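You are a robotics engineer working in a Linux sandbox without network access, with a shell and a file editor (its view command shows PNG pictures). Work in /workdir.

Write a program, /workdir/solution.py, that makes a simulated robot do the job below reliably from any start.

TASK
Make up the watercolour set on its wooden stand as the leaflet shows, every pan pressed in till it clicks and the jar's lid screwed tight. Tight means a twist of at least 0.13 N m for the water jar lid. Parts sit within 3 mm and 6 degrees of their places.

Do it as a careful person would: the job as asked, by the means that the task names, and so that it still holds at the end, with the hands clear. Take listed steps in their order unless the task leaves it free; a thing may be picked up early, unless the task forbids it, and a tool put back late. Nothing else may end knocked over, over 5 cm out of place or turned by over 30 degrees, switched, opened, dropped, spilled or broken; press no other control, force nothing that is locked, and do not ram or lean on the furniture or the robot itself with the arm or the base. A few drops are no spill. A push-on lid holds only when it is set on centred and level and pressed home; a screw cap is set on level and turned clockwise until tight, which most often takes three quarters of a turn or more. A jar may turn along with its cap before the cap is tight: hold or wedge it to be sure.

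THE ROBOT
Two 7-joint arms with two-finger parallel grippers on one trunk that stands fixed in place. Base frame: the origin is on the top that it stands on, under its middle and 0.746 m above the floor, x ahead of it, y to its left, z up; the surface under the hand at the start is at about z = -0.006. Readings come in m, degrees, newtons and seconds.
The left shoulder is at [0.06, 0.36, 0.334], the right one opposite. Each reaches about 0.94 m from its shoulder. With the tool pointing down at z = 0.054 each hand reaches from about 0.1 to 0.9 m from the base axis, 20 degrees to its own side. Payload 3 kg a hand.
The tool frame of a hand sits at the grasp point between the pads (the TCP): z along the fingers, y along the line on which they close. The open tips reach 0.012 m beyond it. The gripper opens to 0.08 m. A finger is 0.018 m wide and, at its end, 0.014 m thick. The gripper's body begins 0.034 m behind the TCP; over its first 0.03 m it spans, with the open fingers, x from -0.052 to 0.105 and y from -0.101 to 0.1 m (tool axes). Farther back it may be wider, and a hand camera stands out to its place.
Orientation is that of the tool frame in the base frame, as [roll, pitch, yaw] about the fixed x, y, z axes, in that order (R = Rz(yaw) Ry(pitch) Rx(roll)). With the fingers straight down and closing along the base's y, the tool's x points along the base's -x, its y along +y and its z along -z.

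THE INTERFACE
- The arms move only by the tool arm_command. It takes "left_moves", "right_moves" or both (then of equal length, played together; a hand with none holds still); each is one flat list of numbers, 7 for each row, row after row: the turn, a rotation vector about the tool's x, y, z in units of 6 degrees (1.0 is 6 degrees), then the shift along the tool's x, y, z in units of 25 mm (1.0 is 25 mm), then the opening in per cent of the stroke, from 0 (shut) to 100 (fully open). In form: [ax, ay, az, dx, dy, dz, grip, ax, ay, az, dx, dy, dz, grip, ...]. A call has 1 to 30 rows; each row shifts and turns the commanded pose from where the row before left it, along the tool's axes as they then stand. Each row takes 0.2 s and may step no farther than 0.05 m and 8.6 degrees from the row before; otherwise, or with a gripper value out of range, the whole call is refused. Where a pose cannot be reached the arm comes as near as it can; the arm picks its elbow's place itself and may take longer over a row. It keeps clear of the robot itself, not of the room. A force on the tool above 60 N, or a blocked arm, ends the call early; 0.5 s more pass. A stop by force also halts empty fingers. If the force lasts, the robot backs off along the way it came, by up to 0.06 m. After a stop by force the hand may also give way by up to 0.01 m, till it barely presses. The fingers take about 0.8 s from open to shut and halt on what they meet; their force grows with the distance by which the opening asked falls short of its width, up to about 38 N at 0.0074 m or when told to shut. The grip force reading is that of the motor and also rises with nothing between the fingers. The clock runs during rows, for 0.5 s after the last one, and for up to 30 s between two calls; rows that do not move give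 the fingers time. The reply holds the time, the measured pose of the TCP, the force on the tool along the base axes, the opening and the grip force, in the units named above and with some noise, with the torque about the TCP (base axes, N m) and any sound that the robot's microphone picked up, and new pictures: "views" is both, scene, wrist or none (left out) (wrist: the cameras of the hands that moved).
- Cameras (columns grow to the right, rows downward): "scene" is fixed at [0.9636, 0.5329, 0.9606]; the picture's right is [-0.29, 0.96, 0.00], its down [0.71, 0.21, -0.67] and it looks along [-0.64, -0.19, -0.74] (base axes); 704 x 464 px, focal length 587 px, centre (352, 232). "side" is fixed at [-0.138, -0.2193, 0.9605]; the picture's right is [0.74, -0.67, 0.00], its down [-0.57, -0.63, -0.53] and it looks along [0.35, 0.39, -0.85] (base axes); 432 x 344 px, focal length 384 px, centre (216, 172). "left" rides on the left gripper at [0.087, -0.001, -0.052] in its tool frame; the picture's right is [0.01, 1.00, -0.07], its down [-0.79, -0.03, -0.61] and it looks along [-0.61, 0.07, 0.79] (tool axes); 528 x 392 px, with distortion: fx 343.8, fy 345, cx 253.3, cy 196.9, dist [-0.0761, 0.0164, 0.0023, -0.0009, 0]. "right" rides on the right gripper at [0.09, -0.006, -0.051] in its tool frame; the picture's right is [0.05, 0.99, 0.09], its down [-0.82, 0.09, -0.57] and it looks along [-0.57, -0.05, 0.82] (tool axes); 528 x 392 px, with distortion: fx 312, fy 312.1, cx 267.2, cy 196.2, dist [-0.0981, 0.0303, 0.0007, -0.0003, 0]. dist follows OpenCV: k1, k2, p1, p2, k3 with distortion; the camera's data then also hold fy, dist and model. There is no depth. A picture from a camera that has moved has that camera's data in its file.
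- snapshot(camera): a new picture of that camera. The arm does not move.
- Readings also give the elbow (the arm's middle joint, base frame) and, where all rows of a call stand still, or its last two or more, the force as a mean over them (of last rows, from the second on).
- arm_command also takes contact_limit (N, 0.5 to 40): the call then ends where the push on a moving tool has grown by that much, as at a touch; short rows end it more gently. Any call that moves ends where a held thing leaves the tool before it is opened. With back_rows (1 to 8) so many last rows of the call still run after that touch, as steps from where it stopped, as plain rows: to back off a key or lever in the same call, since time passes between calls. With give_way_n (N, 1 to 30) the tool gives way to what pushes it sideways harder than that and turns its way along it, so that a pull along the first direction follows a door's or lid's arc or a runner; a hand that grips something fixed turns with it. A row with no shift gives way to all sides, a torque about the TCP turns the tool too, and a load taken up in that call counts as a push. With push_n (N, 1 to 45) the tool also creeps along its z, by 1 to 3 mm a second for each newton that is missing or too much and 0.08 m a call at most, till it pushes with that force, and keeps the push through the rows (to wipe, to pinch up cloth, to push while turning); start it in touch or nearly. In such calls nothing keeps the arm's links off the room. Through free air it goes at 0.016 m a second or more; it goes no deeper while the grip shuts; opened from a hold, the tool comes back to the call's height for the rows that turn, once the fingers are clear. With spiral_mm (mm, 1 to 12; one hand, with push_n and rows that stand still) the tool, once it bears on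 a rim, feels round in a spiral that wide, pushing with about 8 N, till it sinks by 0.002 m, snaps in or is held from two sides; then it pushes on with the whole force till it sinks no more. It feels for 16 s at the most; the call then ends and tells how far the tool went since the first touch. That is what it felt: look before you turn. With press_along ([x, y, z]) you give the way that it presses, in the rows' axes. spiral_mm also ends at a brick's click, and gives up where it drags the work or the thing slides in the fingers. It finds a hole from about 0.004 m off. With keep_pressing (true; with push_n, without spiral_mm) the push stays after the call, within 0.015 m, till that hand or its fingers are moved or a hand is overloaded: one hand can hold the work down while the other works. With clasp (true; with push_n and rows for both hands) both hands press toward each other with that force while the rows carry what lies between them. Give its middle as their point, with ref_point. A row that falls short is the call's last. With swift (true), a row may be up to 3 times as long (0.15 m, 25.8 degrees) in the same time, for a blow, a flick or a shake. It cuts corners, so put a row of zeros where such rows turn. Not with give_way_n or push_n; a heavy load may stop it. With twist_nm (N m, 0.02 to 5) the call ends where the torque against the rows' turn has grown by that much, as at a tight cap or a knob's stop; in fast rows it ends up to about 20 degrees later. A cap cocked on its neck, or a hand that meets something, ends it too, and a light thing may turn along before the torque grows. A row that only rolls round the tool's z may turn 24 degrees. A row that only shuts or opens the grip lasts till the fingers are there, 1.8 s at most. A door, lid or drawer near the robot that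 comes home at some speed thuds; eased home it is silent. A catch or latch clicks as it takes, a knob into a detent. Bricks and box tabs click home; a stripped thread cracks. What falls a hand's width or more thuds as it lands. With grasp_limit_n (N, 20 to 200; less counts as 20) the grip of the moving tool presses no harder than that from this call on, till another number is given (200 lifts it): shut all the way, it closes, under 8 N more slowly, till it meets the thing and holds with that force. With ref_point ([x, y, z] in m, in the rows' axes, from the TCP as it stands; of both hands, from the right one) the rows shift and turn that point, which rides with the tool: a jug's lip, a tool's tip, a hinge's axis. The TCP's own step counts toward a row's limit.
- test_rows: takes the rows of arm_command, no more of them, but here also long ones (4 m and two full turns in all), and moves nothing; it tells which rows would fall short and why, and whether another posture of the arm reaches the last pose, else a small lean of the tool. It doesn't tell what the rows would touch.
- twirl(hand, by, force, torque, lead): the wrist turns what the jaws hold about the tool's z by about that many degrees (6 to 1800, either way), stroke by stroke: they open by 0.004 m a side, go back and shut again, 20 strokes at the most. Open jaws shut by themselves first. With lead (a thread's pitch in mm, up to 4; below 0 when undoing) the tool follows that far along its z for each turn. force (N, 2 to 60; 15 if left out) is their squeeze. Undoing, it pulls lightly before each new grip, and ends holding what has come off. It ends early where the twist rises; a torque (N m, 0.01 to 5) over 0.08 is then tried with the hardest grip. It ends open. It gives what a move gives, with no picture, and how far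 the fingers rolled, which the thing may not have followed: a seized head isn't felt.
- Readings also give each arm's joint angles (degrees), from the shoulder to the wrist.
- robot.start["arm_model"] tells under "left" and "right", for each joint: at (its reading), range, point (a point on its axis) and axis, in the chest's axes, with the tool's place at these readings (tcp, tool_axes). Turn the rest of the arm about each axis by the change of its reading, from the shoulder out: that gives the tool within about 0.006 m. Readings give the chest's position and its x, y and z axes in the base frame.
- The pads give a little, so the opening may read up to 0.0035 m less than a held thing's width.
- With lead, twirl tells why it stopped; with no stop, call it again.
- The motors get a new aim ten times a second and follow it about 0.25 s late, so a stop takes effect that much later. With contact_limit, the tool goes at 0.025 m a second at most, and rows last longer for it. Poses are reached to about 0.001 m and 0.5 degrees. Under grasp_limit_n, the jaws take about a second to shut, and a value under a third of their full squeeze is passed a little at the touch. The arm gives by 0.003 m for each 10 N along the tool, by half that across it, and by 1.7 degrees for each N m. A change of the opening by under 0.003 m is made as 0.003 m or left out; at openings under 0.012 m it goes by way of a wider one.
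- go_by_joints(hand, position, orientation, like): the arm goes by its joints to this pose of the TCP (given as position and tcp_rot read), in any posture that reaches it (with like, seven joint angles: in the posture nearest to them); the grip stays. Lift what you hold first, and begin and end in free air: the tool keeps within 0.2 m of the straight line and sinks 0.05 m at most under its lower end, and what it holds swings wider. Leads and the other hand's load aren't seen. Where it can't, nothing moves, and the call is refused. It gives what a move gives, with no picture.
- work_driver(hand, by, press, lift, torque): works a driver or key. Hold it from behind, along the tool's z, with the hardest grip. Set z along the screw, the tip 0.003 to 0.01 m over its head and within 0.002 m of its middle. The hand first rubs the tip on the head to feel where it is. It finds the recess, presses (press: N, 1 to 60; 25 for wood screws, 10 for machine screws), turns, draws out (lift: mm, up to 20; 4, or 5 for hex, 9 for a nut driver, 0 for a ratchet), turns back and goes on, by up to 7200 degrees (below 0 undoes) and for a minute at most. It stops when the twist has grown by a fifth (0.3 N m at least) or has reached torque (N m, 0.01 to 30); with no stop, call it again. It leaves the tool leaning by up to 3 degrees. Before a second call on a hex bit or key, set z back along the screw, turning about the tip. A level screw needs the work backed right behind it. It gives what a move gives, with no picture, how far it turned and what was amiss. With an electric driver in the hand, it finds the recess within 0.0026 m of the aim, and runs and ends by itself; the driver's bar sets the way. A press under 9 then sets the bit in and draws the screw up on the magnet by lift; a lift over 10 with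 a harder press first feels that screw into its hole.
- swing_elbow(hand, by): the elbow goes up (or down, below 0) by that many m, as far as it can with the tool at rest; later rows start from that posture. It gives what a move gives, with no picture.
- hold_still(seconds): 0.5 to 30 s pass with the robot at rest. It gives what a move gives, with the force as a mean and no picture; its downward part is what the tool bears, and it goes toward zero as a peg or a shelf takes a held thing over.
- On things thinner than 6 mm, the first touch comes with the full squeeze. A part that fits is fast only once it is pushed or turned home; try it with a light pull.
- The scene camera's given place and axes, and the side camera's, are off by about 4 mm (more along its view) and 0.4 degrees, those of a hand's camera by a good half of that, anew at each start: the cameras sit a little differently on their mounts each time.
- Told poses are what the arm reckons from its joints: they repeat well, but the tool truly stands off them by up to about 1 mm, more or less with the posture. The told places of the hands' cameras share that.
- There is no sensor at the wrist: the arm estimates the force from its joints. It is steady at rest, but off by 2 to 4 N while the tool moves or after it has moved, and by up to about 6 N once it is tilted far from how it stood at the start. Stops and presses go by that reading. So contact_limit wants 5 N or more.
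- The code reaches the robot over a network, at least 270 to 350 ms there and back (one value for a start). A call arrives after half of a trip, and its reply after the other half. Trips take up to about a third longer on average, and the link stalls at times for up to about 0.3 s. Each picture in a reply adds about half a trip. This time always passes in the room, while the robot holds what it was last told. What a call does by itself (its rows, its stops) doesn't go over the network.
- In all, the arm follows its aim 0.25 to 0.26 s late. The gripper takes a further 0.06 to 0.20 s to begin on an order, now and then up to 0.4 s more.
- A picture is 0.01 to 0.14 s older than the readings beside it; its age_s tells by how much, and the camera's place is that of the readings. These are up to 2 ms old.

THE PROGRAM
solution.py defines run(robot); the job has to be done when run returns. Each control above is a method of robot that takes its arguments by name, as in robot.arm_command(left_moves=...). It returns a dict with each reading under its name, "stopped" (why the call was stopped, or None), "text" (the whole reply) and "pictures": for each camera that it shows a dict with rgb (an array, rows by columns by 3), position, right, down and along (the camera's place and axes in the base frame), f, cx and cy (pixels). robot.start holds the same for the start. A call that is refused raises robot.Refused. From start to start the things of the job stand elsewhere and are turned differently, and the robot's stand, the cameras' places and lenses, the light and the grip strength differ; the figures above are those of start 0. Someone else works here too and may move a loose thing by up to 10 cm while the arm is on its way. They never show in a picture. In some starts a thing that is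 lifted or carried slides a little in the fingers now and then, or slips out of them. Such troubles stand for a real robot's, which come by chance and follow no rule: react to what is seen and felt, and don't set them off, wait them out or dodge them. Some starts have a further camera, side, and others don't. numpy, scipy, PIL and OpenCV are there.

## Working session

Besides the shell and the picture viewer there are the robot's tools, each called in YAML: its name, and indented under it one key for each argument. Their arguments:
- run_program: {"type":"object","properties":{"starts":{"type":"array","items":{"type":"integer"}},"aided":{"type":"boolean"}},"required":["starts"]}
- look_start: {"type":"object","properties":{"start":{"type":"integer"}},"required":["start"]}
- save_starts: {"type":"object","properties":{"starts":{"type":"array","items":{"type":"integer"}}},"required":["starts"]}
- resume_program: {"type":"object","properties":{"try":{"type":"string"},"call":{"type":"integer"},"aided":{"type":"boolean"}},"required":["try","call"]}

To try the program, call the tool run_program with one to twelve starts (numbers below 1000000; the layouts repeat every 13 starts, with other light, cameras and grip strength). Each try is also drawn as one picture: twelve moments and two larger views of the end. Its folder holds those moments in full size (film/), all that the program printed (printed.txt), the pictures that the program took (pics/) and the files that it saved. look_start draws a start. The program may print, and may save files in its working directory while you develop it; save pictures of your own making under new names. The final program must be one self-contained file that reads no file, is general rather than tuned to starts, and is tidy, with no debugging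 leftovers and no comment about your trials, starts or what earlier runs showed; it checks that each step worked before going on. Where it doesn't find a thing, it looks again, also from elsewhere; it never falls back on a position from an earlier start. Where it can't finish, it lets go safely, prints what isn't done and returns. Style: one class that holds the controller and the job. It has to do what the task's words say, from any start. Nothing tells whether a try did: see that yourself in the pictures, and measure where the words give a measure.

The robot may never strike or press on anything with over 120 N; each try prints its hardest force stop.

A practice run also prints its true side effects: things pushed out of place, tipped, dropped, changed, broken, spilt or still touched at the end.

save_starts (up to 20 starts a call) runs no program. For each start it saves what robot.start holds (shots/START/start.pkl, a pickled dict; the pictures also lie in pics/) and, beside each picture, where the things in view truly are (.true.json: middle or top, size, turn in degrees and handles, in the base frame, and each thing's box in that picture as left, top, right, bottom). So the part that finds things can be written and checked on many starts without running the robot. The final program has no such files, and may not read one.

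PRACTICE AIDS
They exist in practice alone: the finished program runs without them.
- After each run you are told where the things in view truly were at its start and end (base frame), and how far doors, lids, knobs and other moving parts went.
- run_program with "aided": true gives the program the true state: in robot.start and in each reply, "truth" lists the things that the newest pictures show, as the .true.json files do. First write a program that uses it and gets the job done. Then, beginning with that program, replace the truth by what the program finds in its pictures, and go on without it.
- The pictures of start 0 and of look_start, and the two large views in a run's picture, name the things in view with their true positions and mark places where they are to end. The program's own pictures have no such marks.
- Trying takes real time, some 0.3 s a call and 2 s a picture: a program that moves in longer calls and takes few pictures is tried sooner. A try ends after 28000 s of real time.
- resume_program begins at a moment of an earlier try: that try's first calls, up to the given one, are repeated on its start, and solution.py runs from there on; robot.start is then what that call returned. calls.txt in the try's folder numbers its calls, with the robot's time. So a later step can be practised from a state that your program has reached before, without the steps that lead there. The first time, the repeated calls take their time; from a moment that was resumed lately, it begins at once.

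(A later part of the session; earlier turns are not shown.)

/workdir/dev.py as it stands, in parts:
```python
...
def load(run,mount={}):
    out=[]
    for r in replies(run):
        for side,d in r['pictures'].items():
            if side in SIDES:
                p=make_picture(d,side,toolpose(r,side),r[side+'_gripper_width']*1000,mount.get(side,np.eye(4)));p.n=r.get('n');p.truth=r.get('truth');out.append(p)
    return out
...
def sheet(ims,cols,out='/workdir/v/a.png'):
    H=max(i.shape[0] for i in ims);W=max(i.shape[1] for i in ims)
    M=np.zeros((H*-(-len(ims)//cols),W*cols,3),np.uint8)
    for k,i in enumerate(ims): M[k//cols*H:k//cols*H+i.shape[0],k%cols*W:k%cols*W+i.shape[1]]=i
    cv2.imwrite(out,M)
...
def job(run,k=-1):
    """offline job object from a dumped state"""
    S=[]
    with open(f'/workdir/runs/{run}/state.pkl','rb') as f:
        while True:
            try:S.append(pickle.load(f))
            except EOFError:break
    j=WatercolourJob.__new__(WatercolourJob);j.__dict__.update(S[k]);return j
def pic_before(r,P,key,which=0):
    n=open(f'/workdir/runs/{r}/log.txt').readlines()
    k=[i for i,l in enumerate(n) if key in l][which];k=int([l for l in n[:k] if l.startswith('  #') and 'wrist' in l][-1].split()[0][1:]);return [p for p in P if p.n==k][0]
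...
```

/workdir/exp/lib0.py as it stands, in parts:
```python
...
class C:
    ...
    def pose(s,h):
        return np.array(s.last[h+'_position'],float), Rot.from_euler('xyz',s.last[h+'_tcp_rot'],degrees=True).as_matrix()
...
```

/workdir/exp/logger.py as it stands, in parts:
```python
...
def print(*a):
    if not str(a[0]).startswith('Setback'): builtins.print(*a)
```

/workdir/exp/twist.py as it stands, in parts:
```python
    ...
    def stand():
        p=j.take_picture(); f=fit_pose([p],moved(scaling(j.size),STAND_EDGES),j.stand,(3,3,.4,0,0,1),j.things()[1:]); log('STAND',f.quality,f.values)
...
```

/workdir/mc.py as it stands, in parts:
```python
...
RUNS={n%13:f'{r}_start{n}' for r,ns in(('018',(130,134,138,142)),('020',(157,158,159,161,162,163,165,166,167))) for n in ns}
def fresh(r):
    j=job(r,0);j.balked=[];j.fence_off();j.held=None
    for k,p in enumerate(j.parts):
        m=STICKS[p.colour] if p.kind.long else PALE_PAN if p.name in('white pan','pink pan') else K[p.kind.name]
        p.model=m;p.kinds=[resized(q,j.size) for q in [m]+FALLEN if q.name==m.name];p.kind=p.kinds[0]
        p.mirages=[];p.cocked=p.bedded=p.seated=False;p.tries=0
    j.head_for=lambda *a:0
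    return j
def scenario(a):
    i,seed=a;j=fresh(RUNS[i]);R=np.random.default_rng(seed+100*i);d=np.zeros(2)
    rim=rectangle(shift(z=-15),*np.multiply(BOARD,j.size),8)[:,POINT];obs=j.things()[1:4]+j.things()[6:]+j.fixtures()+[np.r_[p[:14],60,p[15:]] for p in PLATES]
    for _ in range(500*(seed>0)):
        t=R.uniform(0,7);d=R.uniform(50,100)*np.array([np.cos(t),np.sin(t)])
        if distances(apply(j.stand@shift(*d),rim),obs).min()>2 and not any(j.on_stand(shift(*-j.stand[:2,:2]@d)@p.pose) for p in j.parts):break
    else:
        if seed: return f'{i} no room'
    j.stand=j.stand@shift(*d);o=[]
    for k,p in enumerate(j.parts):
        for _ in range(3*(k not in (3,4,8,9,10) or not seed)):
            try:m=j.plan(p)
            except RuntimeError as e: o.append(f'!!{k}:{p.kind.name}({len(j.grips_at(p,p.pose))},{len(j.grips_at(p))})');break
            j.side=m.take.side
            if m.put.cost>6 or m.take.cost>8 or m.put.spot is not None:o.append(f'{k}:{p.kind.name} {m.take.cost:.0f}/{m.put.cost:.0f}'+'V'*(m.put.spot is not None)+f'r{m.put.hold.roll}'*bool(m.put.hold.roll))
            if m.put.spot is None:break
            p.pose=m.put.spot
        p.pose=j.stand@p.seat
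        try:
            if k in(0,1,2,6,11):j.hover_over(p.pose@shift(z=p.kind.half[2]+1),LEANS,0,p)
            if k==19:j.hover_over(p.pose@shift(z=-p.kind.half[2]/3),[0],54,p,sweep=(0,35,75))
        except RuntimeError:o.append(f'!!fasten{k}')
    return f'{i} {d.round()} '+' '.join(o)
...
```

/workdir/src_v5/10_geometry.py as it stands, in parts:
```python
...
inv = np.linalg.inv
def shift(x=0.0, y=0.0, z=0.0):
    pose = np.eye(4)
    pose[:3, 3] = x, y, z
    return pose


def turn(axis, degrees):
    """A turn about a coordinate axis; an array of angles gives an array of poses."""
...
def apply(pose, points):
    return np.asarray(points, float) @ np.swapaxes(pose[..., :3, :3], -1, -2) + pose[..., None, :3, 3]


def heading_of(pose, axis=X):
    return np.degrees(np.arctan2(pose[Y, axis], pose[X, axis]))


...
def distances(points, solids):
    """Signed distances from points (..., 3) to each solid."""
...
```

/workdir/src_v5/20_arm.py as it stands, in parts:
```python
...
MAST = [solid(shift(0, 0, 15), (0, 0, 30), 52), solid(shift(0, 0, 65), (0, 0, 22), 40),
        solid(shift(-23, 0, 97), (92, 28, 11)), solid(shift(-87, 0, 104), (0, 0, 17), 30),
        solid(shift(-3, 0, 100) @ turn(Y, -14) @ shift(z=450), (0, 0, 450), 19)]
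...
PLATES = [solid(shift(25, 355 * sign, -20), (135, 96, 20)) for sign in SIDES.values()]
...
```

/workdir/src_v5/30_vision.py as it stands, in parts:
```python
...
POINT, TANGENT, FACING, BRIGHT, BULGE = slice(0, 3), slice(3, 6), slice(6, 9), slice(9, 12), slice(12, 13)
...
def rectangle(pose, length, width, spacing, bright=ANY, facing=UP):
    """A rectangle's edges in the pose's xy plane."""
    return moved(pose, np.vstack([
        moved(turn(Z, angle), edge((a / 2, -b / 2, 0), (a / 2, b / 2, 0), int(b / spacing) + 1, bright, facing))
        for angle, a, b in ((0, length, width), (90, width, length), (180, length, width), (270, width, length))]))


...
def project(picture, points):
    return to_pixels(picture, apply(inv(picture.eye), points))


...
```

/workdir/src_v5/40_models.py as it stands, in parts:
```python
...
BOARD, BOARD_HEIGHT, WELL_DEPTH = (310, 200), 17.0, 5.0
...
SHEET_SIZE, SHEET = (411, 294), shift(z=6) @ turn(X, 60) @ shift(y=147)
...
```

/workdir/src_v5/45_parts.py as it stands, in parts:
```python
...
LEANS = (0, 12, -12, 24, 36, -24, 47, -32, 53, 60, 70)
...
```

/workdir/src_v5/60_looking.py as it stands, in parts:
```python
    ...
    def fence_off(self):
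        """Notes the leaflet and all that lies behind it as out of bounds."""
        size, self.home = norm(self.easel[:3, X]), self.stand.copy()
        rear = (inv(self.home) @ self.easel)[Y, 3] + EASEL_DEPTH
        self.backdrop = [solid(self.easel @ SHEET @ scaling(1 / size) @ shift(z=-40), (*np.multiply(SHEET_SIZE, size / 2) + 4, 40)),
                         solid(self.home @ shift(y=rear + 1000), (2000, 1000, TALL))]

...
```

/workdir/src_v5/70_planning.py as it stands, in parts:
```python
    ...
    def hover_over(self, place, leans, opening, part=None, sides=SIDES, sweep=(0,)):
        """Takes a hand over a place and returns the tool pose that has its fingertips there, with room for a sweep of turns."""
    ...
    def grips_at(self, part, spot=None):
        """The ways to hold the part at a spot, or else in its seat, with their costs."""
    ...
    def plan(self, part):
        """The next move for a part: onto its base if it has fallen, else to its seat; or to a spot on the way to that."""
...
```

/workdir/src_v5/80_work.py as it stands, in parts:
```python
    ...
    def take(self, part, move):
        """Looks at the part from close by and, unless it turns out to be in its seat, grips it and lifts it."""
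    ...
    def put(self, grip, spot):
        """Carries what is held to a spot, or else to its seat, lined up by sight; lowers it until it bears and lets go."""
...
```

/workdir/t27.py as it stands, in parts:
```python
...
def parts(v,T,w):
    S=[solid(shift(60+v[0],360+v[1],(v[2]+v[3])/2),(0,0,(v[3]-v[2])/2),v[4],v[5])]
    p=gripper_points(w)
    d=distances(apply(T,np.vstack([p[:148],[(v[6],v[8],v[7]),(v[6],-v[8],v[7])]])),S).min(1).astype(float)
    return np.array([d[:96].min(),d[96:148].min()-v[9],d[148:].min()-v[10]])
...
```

run_program:
  starts: [175,177,181,169]

```text
start 175: the program ran to its end; ended at 1376 s after 627 calls; force stops 0; side effects: none; picture: runs/026_start175/film.png
truly, at the start (base frame, m): wooden paint stand middle [0.265, 0.2, 0.01], turned -84.0 degrees; mixing dish middle [0.181, -0.022, 0.003], turned -16.0 degrees; mixing dish middle [0.1, -0.091, 0.003], turned 11.0 degrees; square water jar middle [0.182, -0.118, 0.017], turned -52.0 degrees; block eraser middle [0.306, -0.056, 0.002], turned 25.0 degrees; red round brush middle [0.469, -0.077, 0.014], turned -92.0 degrees; blue wash brush middle [0.385, -0.073, 0.014], turned -92.0 degrees; yellow sketching pencil middle [0.427, -0.073, 0.014], turned -92.0 degrees; white paint pan middle [0.238, 0.433, 0.009], turned -81.0 degrees; yellow paint pan middle [0.166, 0.475, 0.009], turned -81.0 degrees; orange paint pan middle [0.293, 0.495, 0.009], turned -81.0 degrees; red paint pan middle [0.221, 0.537, 0.009], turned -81.0 degrees; pink paint pan middle [0.15, 0.579, 0.009], turned -81.0 degrees; green paint pan middle [0.213, 0.588, 0.009], turned -81.0 degrees; blue paint pan middle [0.174, 0.423, 0.009], turned -81.0 degrees; grey paint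 pan middle [0.23, 0.485, 0.009], turned -81.0 degrees
truly, at the end (base frame, m): wooden paint stand middle [0.291, 0.217, 0.01], turned -83.0 degrees; mixing dish middle [0.237, 0.088, 0.015], turned 12.0 degrees; mixing dish middle [0.3, 0.096, 0.015], turned 21.0 degrees; square water jar middle [0.372, 0.104, 0.03], turned -172.0 degrees; block eraser middle [0.256, 0.16, 0.014], turned 98.0 degrees; red round brush middle [0.316, 0.279, 0.024], turned -83.0 degrees; blue wash brush middle [0.343, 0.282, 0.024], turned -83.0 degrees; yellow sketching pencil middle [0.37, 0.288, 0.024], turned -83.0 degrees; white paint pan middle [0.261, 0.353, 0.014], turned -83.0 degrees; yellow paint pan middle [0.264, 0.325, 0.014], turned -83.0 degrees; orange paint pan middle [0.268, 0.297, 0.014], turned -83.0 degrees; red paint pan middle [0.271, 0.27, 0.014], turned 97.0 degrees; pink paint pan middle [0.275, 0.242, 0.014], turned 97.0 degrees; green paint pan middle [0.278, 0.215, 0.014], turned -82.0 degrees; blue paint pan middle [0.203, 0.345, 0.014], turned -83.0 degrees; grey paint pan middle [0.206, 0.318, 0.014], turned -82.0 degrees
The watercolour set is made up.

start 177: the simulator could not run this start; take another

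start 181: the program ran to its end; ended at 1343 s after 626 calls; force stops 0; side effects: none; picture: runs/026_start181/film.png
truly, at the start (base frame, m): wooden paint stand middle [0.352, -0.086, 0.011], turned -91.0 degrees; mixing dish middle [0.166, -0.287, 0.005], turned -21.0 degrees; mixing dish middle [0.179, -0.379, 0.005], turned 3.0 degrees; square water jar middle [0.214, -0.496, 0.018], turned -62.0 degrees; block eraser middle [0.259, -0.333, 0.004], turned -29.0 degrees; red round brush middle [0.439, -0.395, 0.015], turned -91.0 degrees; blue wash brush middle [0.358, -0.394, 0.015], turned -91.0 degrees; yellow sketching pencil middle [0.398, -0.393, 0.015], turned -91.0 degrees; white paint pan middle [0.321, 0.187, 0.01], turned -74.0 degrees; yellow paint pan middle [0.248, 0.218, 0.01], turned -74.0 degrees; orange paint pan middle [0.366, 0.252, 0.01], turned -74.0 degrees; red paint pan middle [0.293, 0.283, 0.01], turned -74.0 degrees; pink paint pan middle [0.221, 0.314, 0.01], turned -74.0 degrees; purple paint pan middle [0.338, 0.348, 0.01], turned -74.0 degrees; blue paint pan middle [0.262, 0.17, 0.01], turned -74.0 degrees; grey paint pan middle [0.307, 0.235, 0.01], turned -74.0 degrees
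truly, at the end (base frame, m): wooden paint stand middle [0.355, -0.086, 0.011], turned -92.0 degrees; mixing dish middle [0.346, -0.203, 0.017], turned -90.0 degrees; mixing dish middle [0.283, -0.201, 0.017], turned -70.0 degrees; square water jar middle [0.415, -0.205, 0.03], turned -1.0 degrees; block eraser middle [0.313, -0.135, 0.016], turned -92.0 degrees; red round brush middle [0.389, -0.03, 0.025], turned -92.0 degrees; blue wash brush middle [0.416, -0.032, 0.025], turned -92.0 degrees; yellow sketching pencil middle [0.441, -0.032, 0.025], turned -92.0 degrees; white paint pan middle [0.348, 0.049, 0.015], turned -92.0 degrees; yellow paint pan middle [0.347, 0.022, 0.015], turned -92.0 degrees; orange paint pan middle [0.346, -0.005, 0.015], turned -92.0 degrees; red paint pan middle [0.345, -0.032, 0.015], turned -92.0 degrees; pink paint pan middle [0.344, -0.059, 0.015], turned -91.0 degrees; purple paint pan middle [0.343, -0.086, 0.015], turned -92.0 degrees; blue paint pan middle [0.291, 0.05, 0.015], turned -92.0 degrees; grey paint pan middle [0.29, 0.024, 0.015], turned -92.0 degrees
The watercolour set is made up.

start 169: the program ran to its end; ended at 1271 s after 608 calls; force stops 0; side effects: none; picture: runs/026_start169/film.png
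truly, at the start (base frame, m): wooden paint stand middle [0.308, 0.179, 0.01], turned -92.0 degrees; mixing dish middle [0.15, 0.067, 0.003], turned 21.0 degrees; mixing dish middle [0.197, -0.031, 0.003], turned 23.0 degrees; square water jar middle [0.113, -0.09, 0.017], turned -96.0 degrees; block eraser middle [0.318, -0.064, 0.002], turned 20.0 degrees; red round brush middle [0.486, -0.137, 0.014], turned -83.0 degrees; blue wash brush middle [0.405, -0.146, 0.014], turned -83.0 degrees; yellow sketching pencil middle [0.445, -0.139, 0.014], turned -83.0 degrees; white paint pan middle [0.276, 0.436, 0.009], turned -110.0 degrees; yellow paint pan middle [0.23, 0.513, 0.009], turned -110.0 degrees; grey paint pan middle [0.295, 0.489, 0.009], turned -110.0 degrees; red paint pan middle [0.314, 0.543, 0.009], turned -110.0 degrees; pink paint pan middle [0.268, 0.619, 0.009], turned -110.0 degrees; green paint pan middle [0.333, 0.596, 0.009], turned -110.0 degrees; blue paint pan middle [0.211, 0.459, 0.009], turned -110.0 degrees; teal paint pan middle [0.341, 0.413, 0.009], turned -110.0 degrees
truly, at the end (base frame, m): wooden paint stand middle [0.311, 0.182, 0.01], turned -93.0 degrees; mixing dish middle [0.238, 0.068, 0.015], turned 6.0 degrees; mixing dish middle [0.301, 0.065, 0.015], turned 27.0 degrees; square water jar middle [0.369, 0.062, 0.029], turned -92.0 degrees; block eraser middle [0.267, 0.134, 0.014], turned 87.0 degrees; red round brush middle [0.344, 0.239, 0.024], turned -93.0 degrees; blue wash brush middle [0.372, 0.237, 0.024], turned -93.0 degrees; yellow sketching pencil middle [0.398, 0.238, 0.024], turned -93.0 degrees; white paint pan middle [0.305, 0.317, 0.014], turned 87.0 degrees; yellow paint pan middle [0.303,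 0.29, 0.014], turned -93.0 degrees; grey paint pan middle [0.302, 0.263, 0.014], turned 88.0 degrees; red paint pan middle [0.301, 0.236, 0.014], turned 88.0 degrees; pink paint pan middle [0.3, 0.209, 0.014], turned 87.0 degrees; green paint pan middle [0.298, 0.182, 0.014], turned -93.0 degrees; blue paint pan middle [0.248, 0.319, 0.014], turned -93.0 degrees; teal paint pan middle [0.247, 0.293, 0.014], turned -93.0 degrees
The watercolour set is made up.
```

View /workdir/runs/026_start175/film.png

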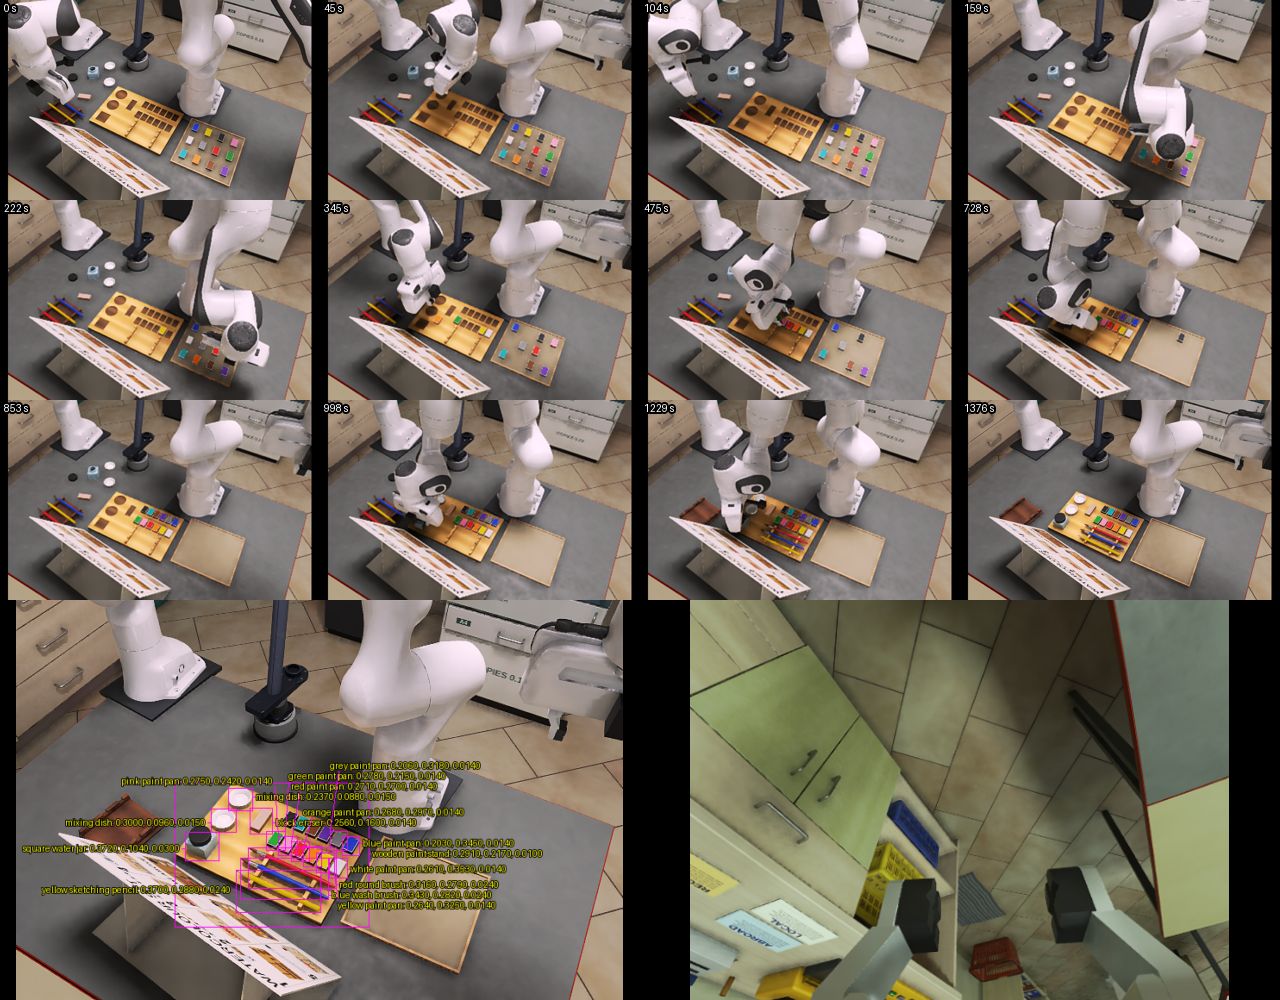

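```bash
cd /workdir; ls runs/026_start175 runs/026_start177 2>&1; cat runs/026_start175/printed.txt; cp solution.py solution_v5_final.py
```

```text
ls: cannot access 'runs/026_start177': No such file or directory
runs/026_start175:
calls.txt
film
film.png
pics
printed.txt
solution.py
The watercolour set is made up.
```

```bash
cd /workdir && ls runs/026_start175/film | head -30; python - <<'E'
import cv2,glob,numpy as np
F=sorted(glob.glob('runs/026_start175/film/*'))
for f in F:
    im=cv2.imread(f);print(f.split('/')[-1],im.shape,end=' ')
    h=cv2.cvtColor(im,cv2.COLOR_BGR2HSV);m=((h[...,0]>12)&(h[...,0]<24)&(h[...,1]>110)&(h[...,2]>90)).astype(np.uint8)
    n,l,s,c=cv2.connectedComponentsWithStats(m);k=1+s[1:,4].argmax();print(s[k])
E
head -5 runs/026_start175/calls.txt | cut -c1-250
```

```text
00_0s.png
01_45s.png
02_104s.png
03_159s.png
04_222s.png
05_345s.png
06_475s.png
07_728s.png
08_853s.png
09_998s.png
10_1229s.png
11_1376s.png
00_0s.png (400, 640, 3) [ 178  172  189  137 9667]
01_45s.png (400, 640, 3) [  178   181   190   128 10741]
02_104s.png (400, 640, 3) [  175   183   193   141 11015]
03_159s.png (400, 640, 3) [  175   184   176   140 10260]
04_222s.png (400, 640, 3) [  175   184   192   140 10547]
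05_345s.png (400, 640, 3) [  185   186   183   138 10156]
06_475s.png (400, 640, 3) [ 175  205  193  119 7193]
07_728s.png (400, 640, 3) [ 239  193  129  131 6302]
08_853s.png (400, 640, 3) [ 175  183  193  141 9719]
09_998s.png (400, 640, 3) [ 219  190  149  134 7928]
10_1229s.png (400, 640, 3) [ 213  190  155  134 5506]
11_1376s.png (400, 640, 3) [ 175  183  193  141 8119]
1 1.4 s arm_command
2 3.1 s arm_command
3 5.6 s go_by_joints
4 8.2 s go_by_joints
5 11.4 s go_by_joints
```

```bash
cd /workdir && sed -i 's/R.uniform(50,100)/R.uniform(30,100)/' mc.py && time OMP_NUM_THREADS=1 timeout 570 python mc.py 1 4 2>&1 | cut -c1-200
```

```text
0 [-24. -21.] 2:pan 1/1V 7:pan 4/10
0 [-13.  49.] 
0 [38. 26.] 
4 [  8. -56.] 
4 [31. -7.] 
4 [49.  2.] 
8 [56.  1.] 15:jar 12/4 16:pencil 0/8r20 17:wash brush 0/7r20
8 [ 44. -29.] 11:pan 1/7 15:jar 11/4
8 [ -1. -45.] 15:jar 11/4
12 [-44.   1.] 5:pan 3/2V 13:dish 8/2 15:jar 2/1V
12 [51. 17.] 5:pan 9/3 15:jar 2/1V 16:pencil 1/6r20
12 [-44. -30.] 5:pan 3/1V 13:dish 8/2
1 [39. 23.] 
1 [31. 64.] 
1 [-26.  37.] 
2 [14. 27.] 5:pan 3/1V 11:pan 1/1V
2 [-31.  52.] 5:pan 3/1V
2 [10. 37.] 5:pan 3/1V 11:pan 1/1V
3 [-42.  15.] 15:jar 3/2V
3 [ 45. -65.] 5:pan 0/7 11:pan 1/1V 14:dish 9/4
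3 [ 40. -29.] 11:pan 0/1V
5 [ 12. -39.] 
5 [ 52. -34.] 
5 [41.  1.] 
6 [32. 28.] 2:pan 2/3V 6:pan 11/7
6 [49. 23.] 2:pan 2/3V 6:pan 11/8
6 [-25.  34.] 2:pan 5/6 6:pan 11/8 7:pan 5/10
7 [-49.  68.] 16:pencil 1/9r20
7 [29. 33.] 11:pan 0/1V 14:dish 10/3
7 [-51.  -6.] 
9 [-22.  32.] 5:pan 1/1V 15:jar 6/3V
9 [39. 61.] 5:pan 1/1V 15:jar 6/3V
9 [49. 61.] 5:pan 1/1V 14:dish 7/8 15:jar 6/3V
10 [38. 22.] 15:jar 8/3
10 [10. 37.] 15:jar 8/3
10 [12. 46.] 15:jar 8/3
11 [35. -2.] 5:pan 2/1V 11:pan 2/1V
11 [-23. -30.] 5:pan 2/1V 11:pan 2/1V
11 [-25. -34.] 5:pan 2/1V 11:pan 2/1V
real	6m6.701s
user	10m40.266s
sys	1m6.512s
```

```bash
cd /workdir && cat src/40*; grep -h "STAND AGAIN" runs/*/log.txt | head -20; grep -c . /dev/null; grep -H "no longer there" runs/018*/log.txt runs/020*/log.txt | cut -c1-120
```

```text
# ---------------------------------------------------------------- the set, at its nominal size

# The stand's frame lies in the middle of its top face: x toward the dishes' end, y toward the brush rests.
BOARD, BOARD_HEIGHT, WELL_DEPTH = (310, 200), 17.0, 5.0
PAN_WELLS = [[(-132 + 26.5 * i, y) for i in range(6)] for y in (-12, -68)]  # in the order of the leaflet's steps
PAN_ORDER = [1, 5, 0, 2, 3, 4, *range(6, 12)]  # the two by the rests are held by their long sides, so they go in first
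ERASER_WELL, DISH_WELLS, JAR_WELL = (50, -40), [(116, -67), (116, -5)], (116, 63)
NOTCHES, NOTCH_FLOOR = [(-60, 82.5), (-60, 57), (-60, 31.5)], 8.0
RESTS, REST_HALF = [(-110, 57.2, 7), (-10, 57.2, 7)], (4, 38.8, 7)
STAND_EDGES = np.vstack(
    [rectangle(shift(*well), 21.8, 32.8, 8, OUTWARD) for row in PAN_WELLS for well in row]
    + [circle(shift(*well), 24.6, 24, OUTWARD) for well in DISH_WELLS]
    + [rectangle(shift(*ERASER_WELL), 23.2, 53.2, 7, OUTWARD), rectangle(shift(*JAR_WELL), 43.1, 43.1, 7, OUTWARD),
       rectangle(np.eye(4), *BOARD, 9)])
TRAY_FLOOR, RACK_FLOOR = 7.0, 15.0
CLICK_DEPTH = 1.7  # how far a pan sinks as it clicks
LID_FLOOR, LID_TRAVEL, LID_PITCH = 36.2, 5.5, 3.0  # where the lid meets the thread, and how it goes down from there
TABLE_TINT = (0.97, 1.0, 1.03)

# The easel's frame lies on the table under the middle of the leaflet's lower edge.
EASEL_DEPTH = 230.0
SHEET_SIZE, SHEET = (411, 294), shift(z=6) @ turn(X, 60) @ shift(y=147)
PLAN = SHEET @ shift(123.3, -84.8) @ scaling(134 / BOARD[X])  # the stand's frame in the drawing "from above"
PLAN_EDGES = rectangle(np.eye(4), *BOARD, 15, OUTWARD)
EASEL_EDGES = np.vstack([rectangle(SHEET, *SHEET_SIZE, 15), moved(PLAN, PLAN_EDGES)])


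def spots(xs, ys, z):
    return np.array([(x, y, z) for x in xs for y in ys], float)


def find_stand(pictures):
    """The stand's pose and its size against the nominal one, or None."""
    guesses = []
    for picture in pictures:
        eye = picture.eye
        plane = shift(*(eye[:3, 3] + eye[:3, Z] * (BOARD_HEIGHT - 5 - eye[Z, 3]) / eye[Z, Z]))
        for size in (0.95, 1.0, 1.05, 1.1):
            outline = moved(scaling(size), STAND_EDGES[1::4])
            guesses += [(score, pose, size, picture)
                        for score, pose in scan(picture, outline, plane, (330, 330), 4, range(0, 360, 3), 1)]
    for _, pose, size, picture in sorted(guesses, key=lambda guess: -guess[0])[:6]:
        for shown, spread, reaches in (([picture], [6, 6, 0.1, 0, 0, 2, 0.03], (6, 4, 2)),
                                       (pictures, [6, 6, 8, 0, 0, 2, 0.03], (5, 4, 3))):
            fit = fit_edges(shown, lambda v, p: moved(inv(p.eye) @ pose @ to_pose(v) @ scaling(size + v[6]), STAND_EDGES),
                            spread, reaches)
            pose, size = pose @ to_pose(fit.values), size + fit.values[6]
            if len(shown) == 1 and fit.quality < 0.65:
                break
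        else:
            return pose, size
    return None


def find_easel(pictures, stand, table):
    """The easel's pose (with its size), looked for behind the stand by the leaflet's white margin, or None."""
    margin, beyond = (rectangle(SHEET, SHEET_SIZE[X] + more, SHEET_SIZE[Y] + more, 45)[:, POINT] for more in (-16, 20))
    beyond = np.vstack([beyond[beyond[:, Z] < 200], apply(PLAN, spots((-145, 30, 80), (-40, 15), 0))])
    behind = shift(z=table - stand[Z, 3]) @ stand
    places = np.concatenate([behind @ shift(x, y) @ turn(Z, np.arange(-27, 28, 3))
                             for x in range(-220, 201, 12) for y in range(100, 370, 10)])

    def whiteness(points):
        total, count = 0, 3
        for picture in pictures:
            pixels = project(picture, points)
            total += lookup((np.clip(picture.rgb.min(2) / 200, 0, 1) - 0.7) * picture.free, pixels).sum(1)
            count += is_free(picture, pixels).sum(1)
        return total / count

    fits = []
    for size in (0.88, 0.95, 1.02, 1.09, 1.16):
        guesses = places @ scaling(size)
        for pose in guesses[np.argsort(whiteness(apply(guesses, beyond)) - whiteness(apply(guesses, margin)))[:4]]:
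            fit = fit_edges(pictures, lambda v, p: moved(inv(p.eye) @ pose @ to_pose(v) @ scaling(1 + v[6]), EASEL_EDGES),
                            [10, 10, 1, 0.3, 0, 3, 0.03], (12, 8, 5, 3, 2))
            fits.append((fit.quality, pose @ to_pose(fit.values) @ scaling(1 + fit.values[6])))
    quality, pose = max(fits, key=lambda fit: fit[0])
    return pose if quality > 0.4 else None


  STAND AGAIN 0.4 336 [ 0.48 -0.2   0.27  0.    0.   -0.16]
  STAND AGAIN 0.46 494 [-0.09  0.04  0.04  0.    0.    0.01]
  STAND AGAIN 0.36 357 [ 0.36 -0.04  0.17  0.    0.    0.03]
  STAND AGAIN 0.44 551 [ 0.02 -0.04  0.13  0.    0.   -0.01]
  STAND AGAIN 0.38 357 [ 0.34 -0.09  0.37  0.    0.   -0.06]
  STAND AGAIN 0.43 553 [-0.01  0.11  0.11  0.    0.   -0.02]
  STAND AGAIN 0.99 300 [-22.05  78.48   1.81   0.     0.    -2.61]
  STAND AGAIN 0.28 81 [-1.64 -1.26 -0.14  0.    0.   -1.52]
  STAND AGAIN 1. 271 [-41.75  88.05   1.1    0.     0.    -1.84]
0
runs/018_start130/log.txt:TROUBLE the light blue jar is no longer there
runs/018_start130/log.txt:TROUBLE the light blue jar is no longer there
runs/018_start130/log.txt:TROUBLE the light blue jar is no longer there
runs/018_start130/log.txt:TROUBLE the light blue jar is no longer there
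runs/018_start130/log.txt:TROUBLE the light blue jar is no longer there
runs/018_start130/log.txt:TROUBLE the light blue jar is no longer there
runs/018_start130/log.txt:TROUBLE the light blue jar is no longer there
runs/020_start157/log.txt:TROUBLE the white dish is no longer there
runs/020_start163/log.txt:TROUBLE the orange pan is no longer there
```

```bash
cd /workdir && cat > t40.py <<'E'
from mc import *
for i in sorted(RUNS):
    j=fresh(RUNS[i]);S=j.stand;I=inv(S)
    pans=np.mean([p.pose[:3,3] for p in j.parts[:12]],0);st=np.mean([p.pose[:3,3] for p in j.parts[16:19]],0)
    rim=apply(S,rectangle(shift(z=0),*np.multiply(BOARD,j.size),8)[:,POINT])
    g=distances(rim*[1,1,0],PLATES).min()
    lo=[p.pose[:2,3] for p in j.parts[12:16]+j.parts[19:]]
    print(i,'stand',S[:2,3].round(),round(heading_of(S)),round(j.size,2),'plategap',round(g),'tray',pans[:2].round(),apply(I,[pans])[0,:2].round(),'rack',st[:2].round(),'easel',(I@j.easel)[:2,3].round(),'minx loose',np.min(lo,0)[0].round(), 'pan-plate',round(distances(np.array([p.pose[:3,3]*[1,1,0] for p in j.parts[:12]]),PLATES).min()))
E
python t40.py
```

```text
0 stand [309. 179.] -92 1.02 plategap 49 tray [304. 516.] [-337.  -14.] rack [ 445. -137.] easel [-74. 169.] minx loose 114.0 pan-plate 51
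1 stand [ 343. -155.] -87 1.04 plategap 84 tray [259. 179.] [-338.  -66.] rack [ 470. -477.] easel [-19. 193.] minx loose 206.0 pan-plate 39
2 stand [ 281. -175.] -87 1.05 plategap 21 tray [232. 148.] [-326.  -31.] rack [ 475. -459.] easel [-69. 180.] minx loose 186.0 pan-plate 20
3 stand [ 351. -157.] -88 1.0 plategap 95 tray [255. 167.] [-328.  -83.] rack [ 417. -474.] easel [-73. 147.] minx loose 136.0 pan-plate 35
4 stand [319. 112.] -89 1.07 plategap 50 tray [322. 434.] [-322.    9.] rack [ 479. -199.] easel [-53. 173.] minx loose 102.0 pan-plate 90
5 stand [ 333. -119.] -94 1.03 plategap 61 tray [257. 186.] [-300.  -97.] rack [ 533. -392.] easel [-69. 122.] minx loose 160.0 pan-plate 35
6 stand [265. 200.] -84 1.05 plategap 0 tray [225. 511.] [-313.   -4.] rack [426. -72.] easel [-47. 170.] minx loose 99.0 pan-plate 14
7 stand [ 308. -163.] -97 1.07 plategap 24 tray [278. 175.] [-333.  -71.] rack [ 419. -508.] easel [-53. 181.] minx loose 184.0 pan-plate 61
8 stand [325. 179.] -137 0.97 plategap 74 tray [421. 491.] [-283. -163.] rack [ 184. -156.] easel [-103.  116.] minx loose -89.0 pan-plate 172
9 stand [ 288. -155.] -92 1.05 plategap 17 tray [299. 197.] [-352.   -4.] rack [ 371. -464.] easel [ -7. 183.] minx loose 75.0 pan-plate 80
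10 stand [280. 138.] -96 1.04 plategap 29 tray [334. 429.] [-296.   22.] rack [ 436. -196.] easel [ -0. 204.] minx loose 38.0 pan-plate 105
11 stand [312. -83.] -86 1.05 plategap 63 tray [285. 253.] [-337.   -0.] rack [ 472. -391.] easel [-44. 189.] minx loose 106.0 pan-plate 54
12 stand [352. -86.] -91 1.01 plategap 96 tray [300. 259.] [-344.  -59.] rack [ 399. -390.] easel [ -5. 135.] minx loose 167.0 pan-plate 61
```

```bash
cd /workdir && cat > mc2.py <<'E'
"""offline planner over synthetic layouts: mc2.py seed0 seed1"""
from mc import *
def layout(seed):
    R=np.random.default_rng(seed)
    while True:
        i=R.choice(list(RUNS));j=fresh(RUNS[i])
        for _ in range(60):
            r,a=R.uniform(305,390),np.radians(R.uniform(12,39))*R.choice([-1,1])
            h=heading_of(j.stand)+(47 if i==8 else 0)+R.uniform(-3,3)+(R.uniform(-47,47) if seed%6==0 else 0)
            M=shift(r*np.cos(a),r*np.sin(a),j.stand[2,3])@turn(Z,h)@inv(j.stand)
            pts=[apply(j.stand,rectangle(np.eye(4),*np.multiply(BOARD,j.size),8)[:,POINT])]
            for p in j.parts: pts.append(apply(p.pose,rectangle(np.eye(4),*2*p.kind.half[:2]+(0 if p.kind.name=='pan' else 20),8)[:,POINT]))
            if distances(apply(M,np.vstack(pts))*[1,1,0],PLATES+MAST).min()>0.5:break
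        else: continue
        break
    j.stand=M@j.stand;j.easel=M@j.easel;j.fence_off()
    for p in j.parts:p.pose=M@p.pose
    def ms(s): return np.r_[(np.vstack([s[:12].reshape(3,4),[0,0,0,1]])@inv(M))[:3].ravel(),s[12:]]
    j.supports=[ms(s) for s in j.supports];j.rails=[ms(s) for s in j.rails];j.bare_spots=list(apply(M,j.bare_spots))
    return j,f'{seed}: L{i} {j.stand[:2,3].round()} {round(h)}'
def scen(seed):
    j,name=layout(seed);o=[]
    for k,p in enumerate(j.parts):
        for _ in range(3):
            try:m=j.plan(p)
            except RuntimeError as e: o.append(f'!!{k}:{p.kind.name}({len(j.grips_at(p,p.pose))},{len(j.grips_at(p))})@{p.pose[:2,3].round()}');break
            j.side=m.take.side
            if m.put.cost>10 or m.take.cost>12:o.append(f'{k}:{p.kind.name} {m.take.cost:.0f}/{m.put.cost:.0f}'+'V'*(m.put.spot is not None))
            if m.put.spot is None:break
            p.pose=m.put.spot
        p.pose=j.stand@p.seat
        try:
            if k in(2,6):j.hover_over(p.pose@shift(z=p.kind.half[2]+1),LEANS,0,p)
            if k==19:j.hover_over(p.pose@shift(z=-p.kind.half[2]/3),[0],54,p,sweep=(0,35,75))
        except RuntimeError:o.append(f'!!fasten{k}')
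    return name+' '+' '.join(o)
if __name__=='__main__':
    from multiprocessing import Pool
    L=[int(x) for x in sys.argv[1:]]
    for s in Pool(2).imap(scen,range(*L) if len(L)==2 else L):print(s,flush=True)
E
OMP_NUM_THREADS=1 nohup python mc2.py 0 120 > mc2.out 2>&1 &
sleep 570; wc -l mc2.out
```

```text
61 mc2.out
```

```bash
sleep 575; wc -l /workdir/mc2.out
```

```text
120 /workdir/mc2.out
```

```bash
cd /workdir; for i in $(seq 56); do pgrep -f mc2.py >/dev/null || break; sleep 10; done; wc -l mc2.out; grep ':.*:' mc2.out | cut -c1-220
```

```text
120 mc2.out
34: L0 [275. 215.] -89 7:pan 7/10
57: L0 [283. 196.] -93 7:pan 4/11
69: L0 [285. 202.] -90 7:pan 4/11
```

```bash
cd /workdir && cat > t41.py <<'E'
from dev import *
import sys
ims=[]
for r in sys.argv[1:]:
    j=job(r,0);P=load(r,j.mount);p=pic_before(r,P,'leaflet ')
    k=1.5;W,H=int(411*k),int(294*k)
    u,v=np.meshgrid(np.arange(W),np.arange(H));pts=np.stack([(u-W/2)/k,(H/2-v)/k,0*u],-1).reshape(-1,3)
    px=project(p,apply(j.easel@SHEET,pts)).reshape(H,W,2).astype(np.float32)
    ims.append(cv2.remap(p.rgb[...,::-1].astype(np.uint8),px[...,0],px[...,1],cv2.INTER_CUBIC))
sheet(ims,2)
E
python t41.py 020_start157 020_start163 020_start166 018_start138; ls v | head -30; ls shots | wc -l
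```

```text
006_start0.pkl
006_start2.pkl
006_start5.pkl
006_start8.pkl
a.png
b.png
bench.pkl
c.png
o1
o2
40
```

View /workdir/v/a.png

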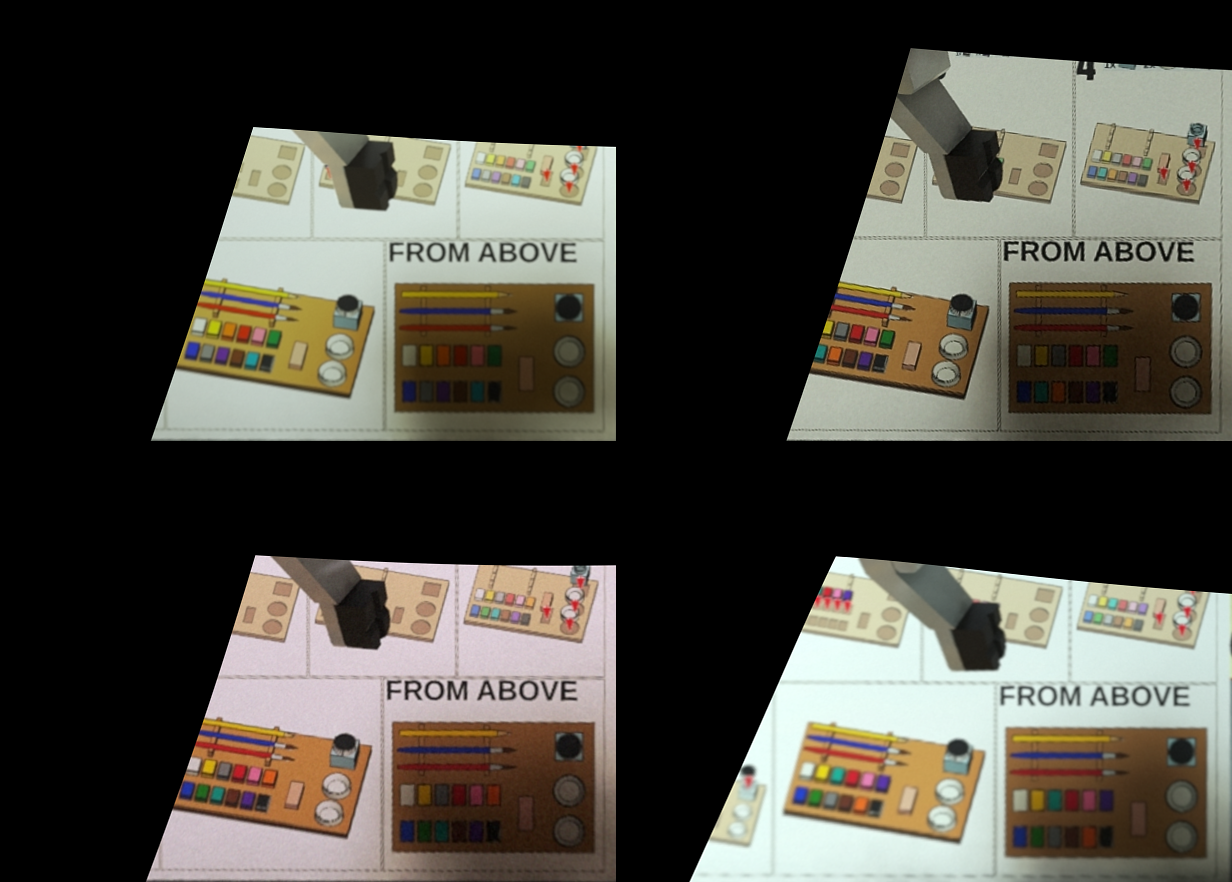

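```bash
cd /workdir && grep -n "twirl" runs/020_start157/log.txt | cut -c1-230 | sed 's/{.by.: \([0-9]*\)[^}]*}/by\1/' | head -20; grep -B14 -m1 "twirl" runs/020_start157/log.txt | cut -c1-170; grep -A12 TWIRL runs/020_start157/log.txt | cut -c1-170
```

```text
867:  #579 1091s/1004 twirl r [ 418.3 -275.6   66.1] [180.  -0. 121.] F [ 1. -1.  3.] w 61.6 by60 {'fingers rolled': 60.0, 'strokes': 1}
869:  #581 1101s/1015 twirl r [ 417.7 -275.3   64.7] [180.   0. 121.] F [ 2. -1.  2.] w 61.6 by60 {'fingers rolled': 60.0, 'strokes': 1}
871:  #583 1111s/1024 twirl r [ 417.8 -276.    63.9] [-180.   -0.  121.] F [ 1. -2.  1.] w 61.6 by60 {'fingers rolled': 60.0, 'strokes': 1}
873:  #585 1121s/1034 twirl r [ 417.9 -275.6   63. ] [-180.    0.  121.] F [-1. -1. -0.] w 61.6 by60 {'fingers rolled': 60.0, 'strokes': 1}
875:  #587 1130s/1044 twirl r [ 418.  -275.9   64. ] [-180.   -0.  121.] F [ 1. -2.  1.] w 61.6 by60 {'fingers rolled': 60.0, 'strokes': 1}
877:  #589 1140s/1054 twirl r [ 417.9 -275.5   62.1] [180.   0. 121.] F [-0. -3.  0.] w 61.6 by60 {'fingers rolled': 60.0, 'strokes': 1}
879:  #591 1150s/1063 twirl r [ 418.1 -275.6   62.8] [-180.    0.  121.] F [ 2. -1.  2.] w 61.6 by60 {'fingers rolled': 60.0, 'strokes': 1}
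881:  #593 1160s/1073 twirl r [ 417.8 -275.8   63. ] [180.   0. 121.] F [ 0. -1.  0.] w 61.6 by60 {'fingers rolled': 60.0, 'strokes': 1}
883:  #595 1170s/1083 twirl r [ 418.  -276.    61.5] [180.  -0. 121.] F [-1. -1.  1.] w 61.6 by60 {'fingers rolled': 60.0, 'strokes': 1}
885:  #597 1178s/1091 twirl r [ 418.  -275.4   60.8] [-180.   -0.  156.] F [ 2. -2.  3.] w 61.6 by25 {'fingers rolled': 25.0, 'strokes': 1}
887:  #599 1186s/1098 twirl r [ 417.7 -276.    61.1] [-180.    0.  156.] F [ 1. -0. -0.] w 60.8 by25 {'fingers rolled': 25.0, 'strokes': 1}
889:  #601 1195s/1107 twirl r [ 417.9 -275.3   62. ] [-180.    0.  156.] F [ 0. -0.  1.] w 60.8 by25 {'fingers rolled': 25.0, 'strokes': 1}
891:  #603 1202s/1115 twirl r [ 417.6 -275.6   59.8] [-180.    0.  156.] F [ 1. -1.  1.] w 61.6 by25 {'fingers rolled': 25.0, 'strokes': 1}
893:  #605 1211s/1124 twirl r [ 417.7 -275.6   60.1] [180.   0. 156.] F [ 1. -2.  2.] w 61.9 by25 {'fingers rolled': 25.0, 'strokes': 1}
895:  #607 1218s/1132 twirl r [ 417.7 -275.5   60.2] [180.   0. 156.] F [ 1. -3.  0.] w 61.6 by25 {'fingers rolled': 25.0, 'strokes': 1}
897:  #609 1226s/1140 twirl r [ 417.8 -275.5   60.6] [-180.    0.  156.] F [ 0. -1.  0.] w 61.2 by25 {'fingers rolled': 25.0, 'strokes': 1}
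899:  #611 1242s/1158 twirl r [ 417.7 -275.5   60.3] [-180.    0.  157.] F [ 1. -0.  1.] w 60.8 by25 {'stopped': 'the twist at the wrist rose to the torque asked for', 'fingers rolled
901:  #613 1257s/1173 twirl r [ 417.4 -275.1   60. ] [-180.    0.  174.] F [ 1. -1.  1.] w 61.6 by25 {'stopped': 'the twist at the wrist rose to the torque asked for', 'fingers rolled
  #569 1068s/985 arm_c r [ 419.7 -275.8   74.5] [-180.  -12. -180.] F [ 1. -1.  2.] w 40.3 {'contact_limit': 7} 
  #570 1071s/987 arm_c r [ 419.3 -275.2   66. ] [ 180.  -12. -179.] F [ 2. -1.  4.] w 40.3 {'contact_limit': 7} 
  INSERT black lid (0, 0) [-0.2   0.5  -0.42] [ 2.  -0.8  4.3]
  #571 1072s/989 arm_c r [ 419.3 -275.2   65. ] [ 180.  -12. -179.] F [2. 0. 1.] w 44.5  
  #572 1073s/990 arm_c r [ 419.2 -275.2   86. ] [ 180.  -12. -179.] F [ 2. -2.  0.] w 44.5  
  #573 1075s/991 arm_c r [ 419.4 -275.1   85.9] [ 180.  -12. -179.] F [ 2. -2.  0.] w 68.4 {'views': 'wrist'} 
  #574 1077s/992 arm_c r [ 437.1 -275.6  164.1] [ 180.  -12. -179.] F [ 1. -2.  0.] w 68.4  
  #575 1078s/993 arm_c r [ 437.  -275.6  163.7] [ 180.  -12. -179.] F [ 1. -2.  0.] w 68.4 {'views': 'wrist'} 
  stand 0.9 109 [-0.17  0.33  0.02  0.    0.    0.05]
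  track black lid q 0.9 0.97 shown 0.88 col 0.58 [ 0.13 -0.21 -0.39  0.    0.   -0.  ] [ 417.55 -275.63   55.92]
  SEAT black lid True [ 0.13 -0.21 -0.39  0.    0.   -0.  ]
  #576 1080s/995 go_by r [ 418.1 -275.1  165.7] [ 180.    0. -179.] F [ 2. -3.  2.] w 68.4 q [ 16. -12.  -3. 162.  -1.  31.  13.] dq 2  
  #577 1082s/996 arm_c r [ 417.6 -275.7   85.2] [-180.   -0. -179.] F [ 0. -1.  1.] w 55.5  
  #578 1084s/997 arm_c r [ 417.2 -275.6   66.2] [ 180.    0. -179.] F [ 1. -1.  1.] w 55.5 {'contact_limit': 9} 
  #579 1091s/1004 twirl r [ 418.3 -275.6   66.1] [180.  -0. 121.] F [ 1. -1.  3.] w 61.6 {'by': 60, 'force': 20, 'torque': 0.2, 'lead': 3.0} {'fingers rolled': 60.0, 'str
TWIRL 2 6.45 5.72
  #615 1260s/1175 arm_c r [ 417.5 -275.5   80.5] [-180.    0. -179.] F [ 1. -1.  1.] w 55.5  
  #616 1261s/1176 arm_c r [ 417.4 -275.5   80.3] [-180.    0. -179.] F [ 1. -2.  1.] w 79.4 {'views': 'wrist'} 
  #617 1263s/1177 arm_c r [ 417.5 -275.3  160.7] [-180.    0. -179.] F [ 1. -1.  1.] w 79.4  
  #618 1264s/1178 arm_c r [ 417.6 -275.4  160.3] [-180.    0. -179.] F [ 1. -1.  1.] w 79.4 {'views': 'wrist'} 
  stand 0.28 81 [-1.64 -1.26 -0.14  0.    0.   -1.52]
  STAND AGAIN 0.28 81 [-1.64 -1.26 -0.14  0.    0.   -1.52]
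  track black lid q 0.95 1. shown 0.72 col 0.29 [-0.35  2.26 -5.55  0.    0.   -0.  ] [ 415.31 -275.43   50.23]
  SEAT black lid True [-0.22  2.04 -5.94  0.    0.   -0.  ]
  #619 1266s/1179 go_by r [ 336.2 -257.5  161.6] [-180.  -12. -150.] F [ 0. -2.  0.] w 79.4 q [ 26. -20.  -5. 166.  -5.  45.  -5.] dq 0  
  #620 1267s/1180 arm_c r [ 336.5 -257.5  161.6] [-180.  -12. -150.] F [ 0. -2.  0.] w 79.4 {'views': 'wrist'} 
  stand 0.59 158 [-2.6  10.07  0.07  0.    0.   -3.25]
  OVER pale pink eraser True 1. [ 0.24 -0.89  0.    0.    0.    0.11]
```

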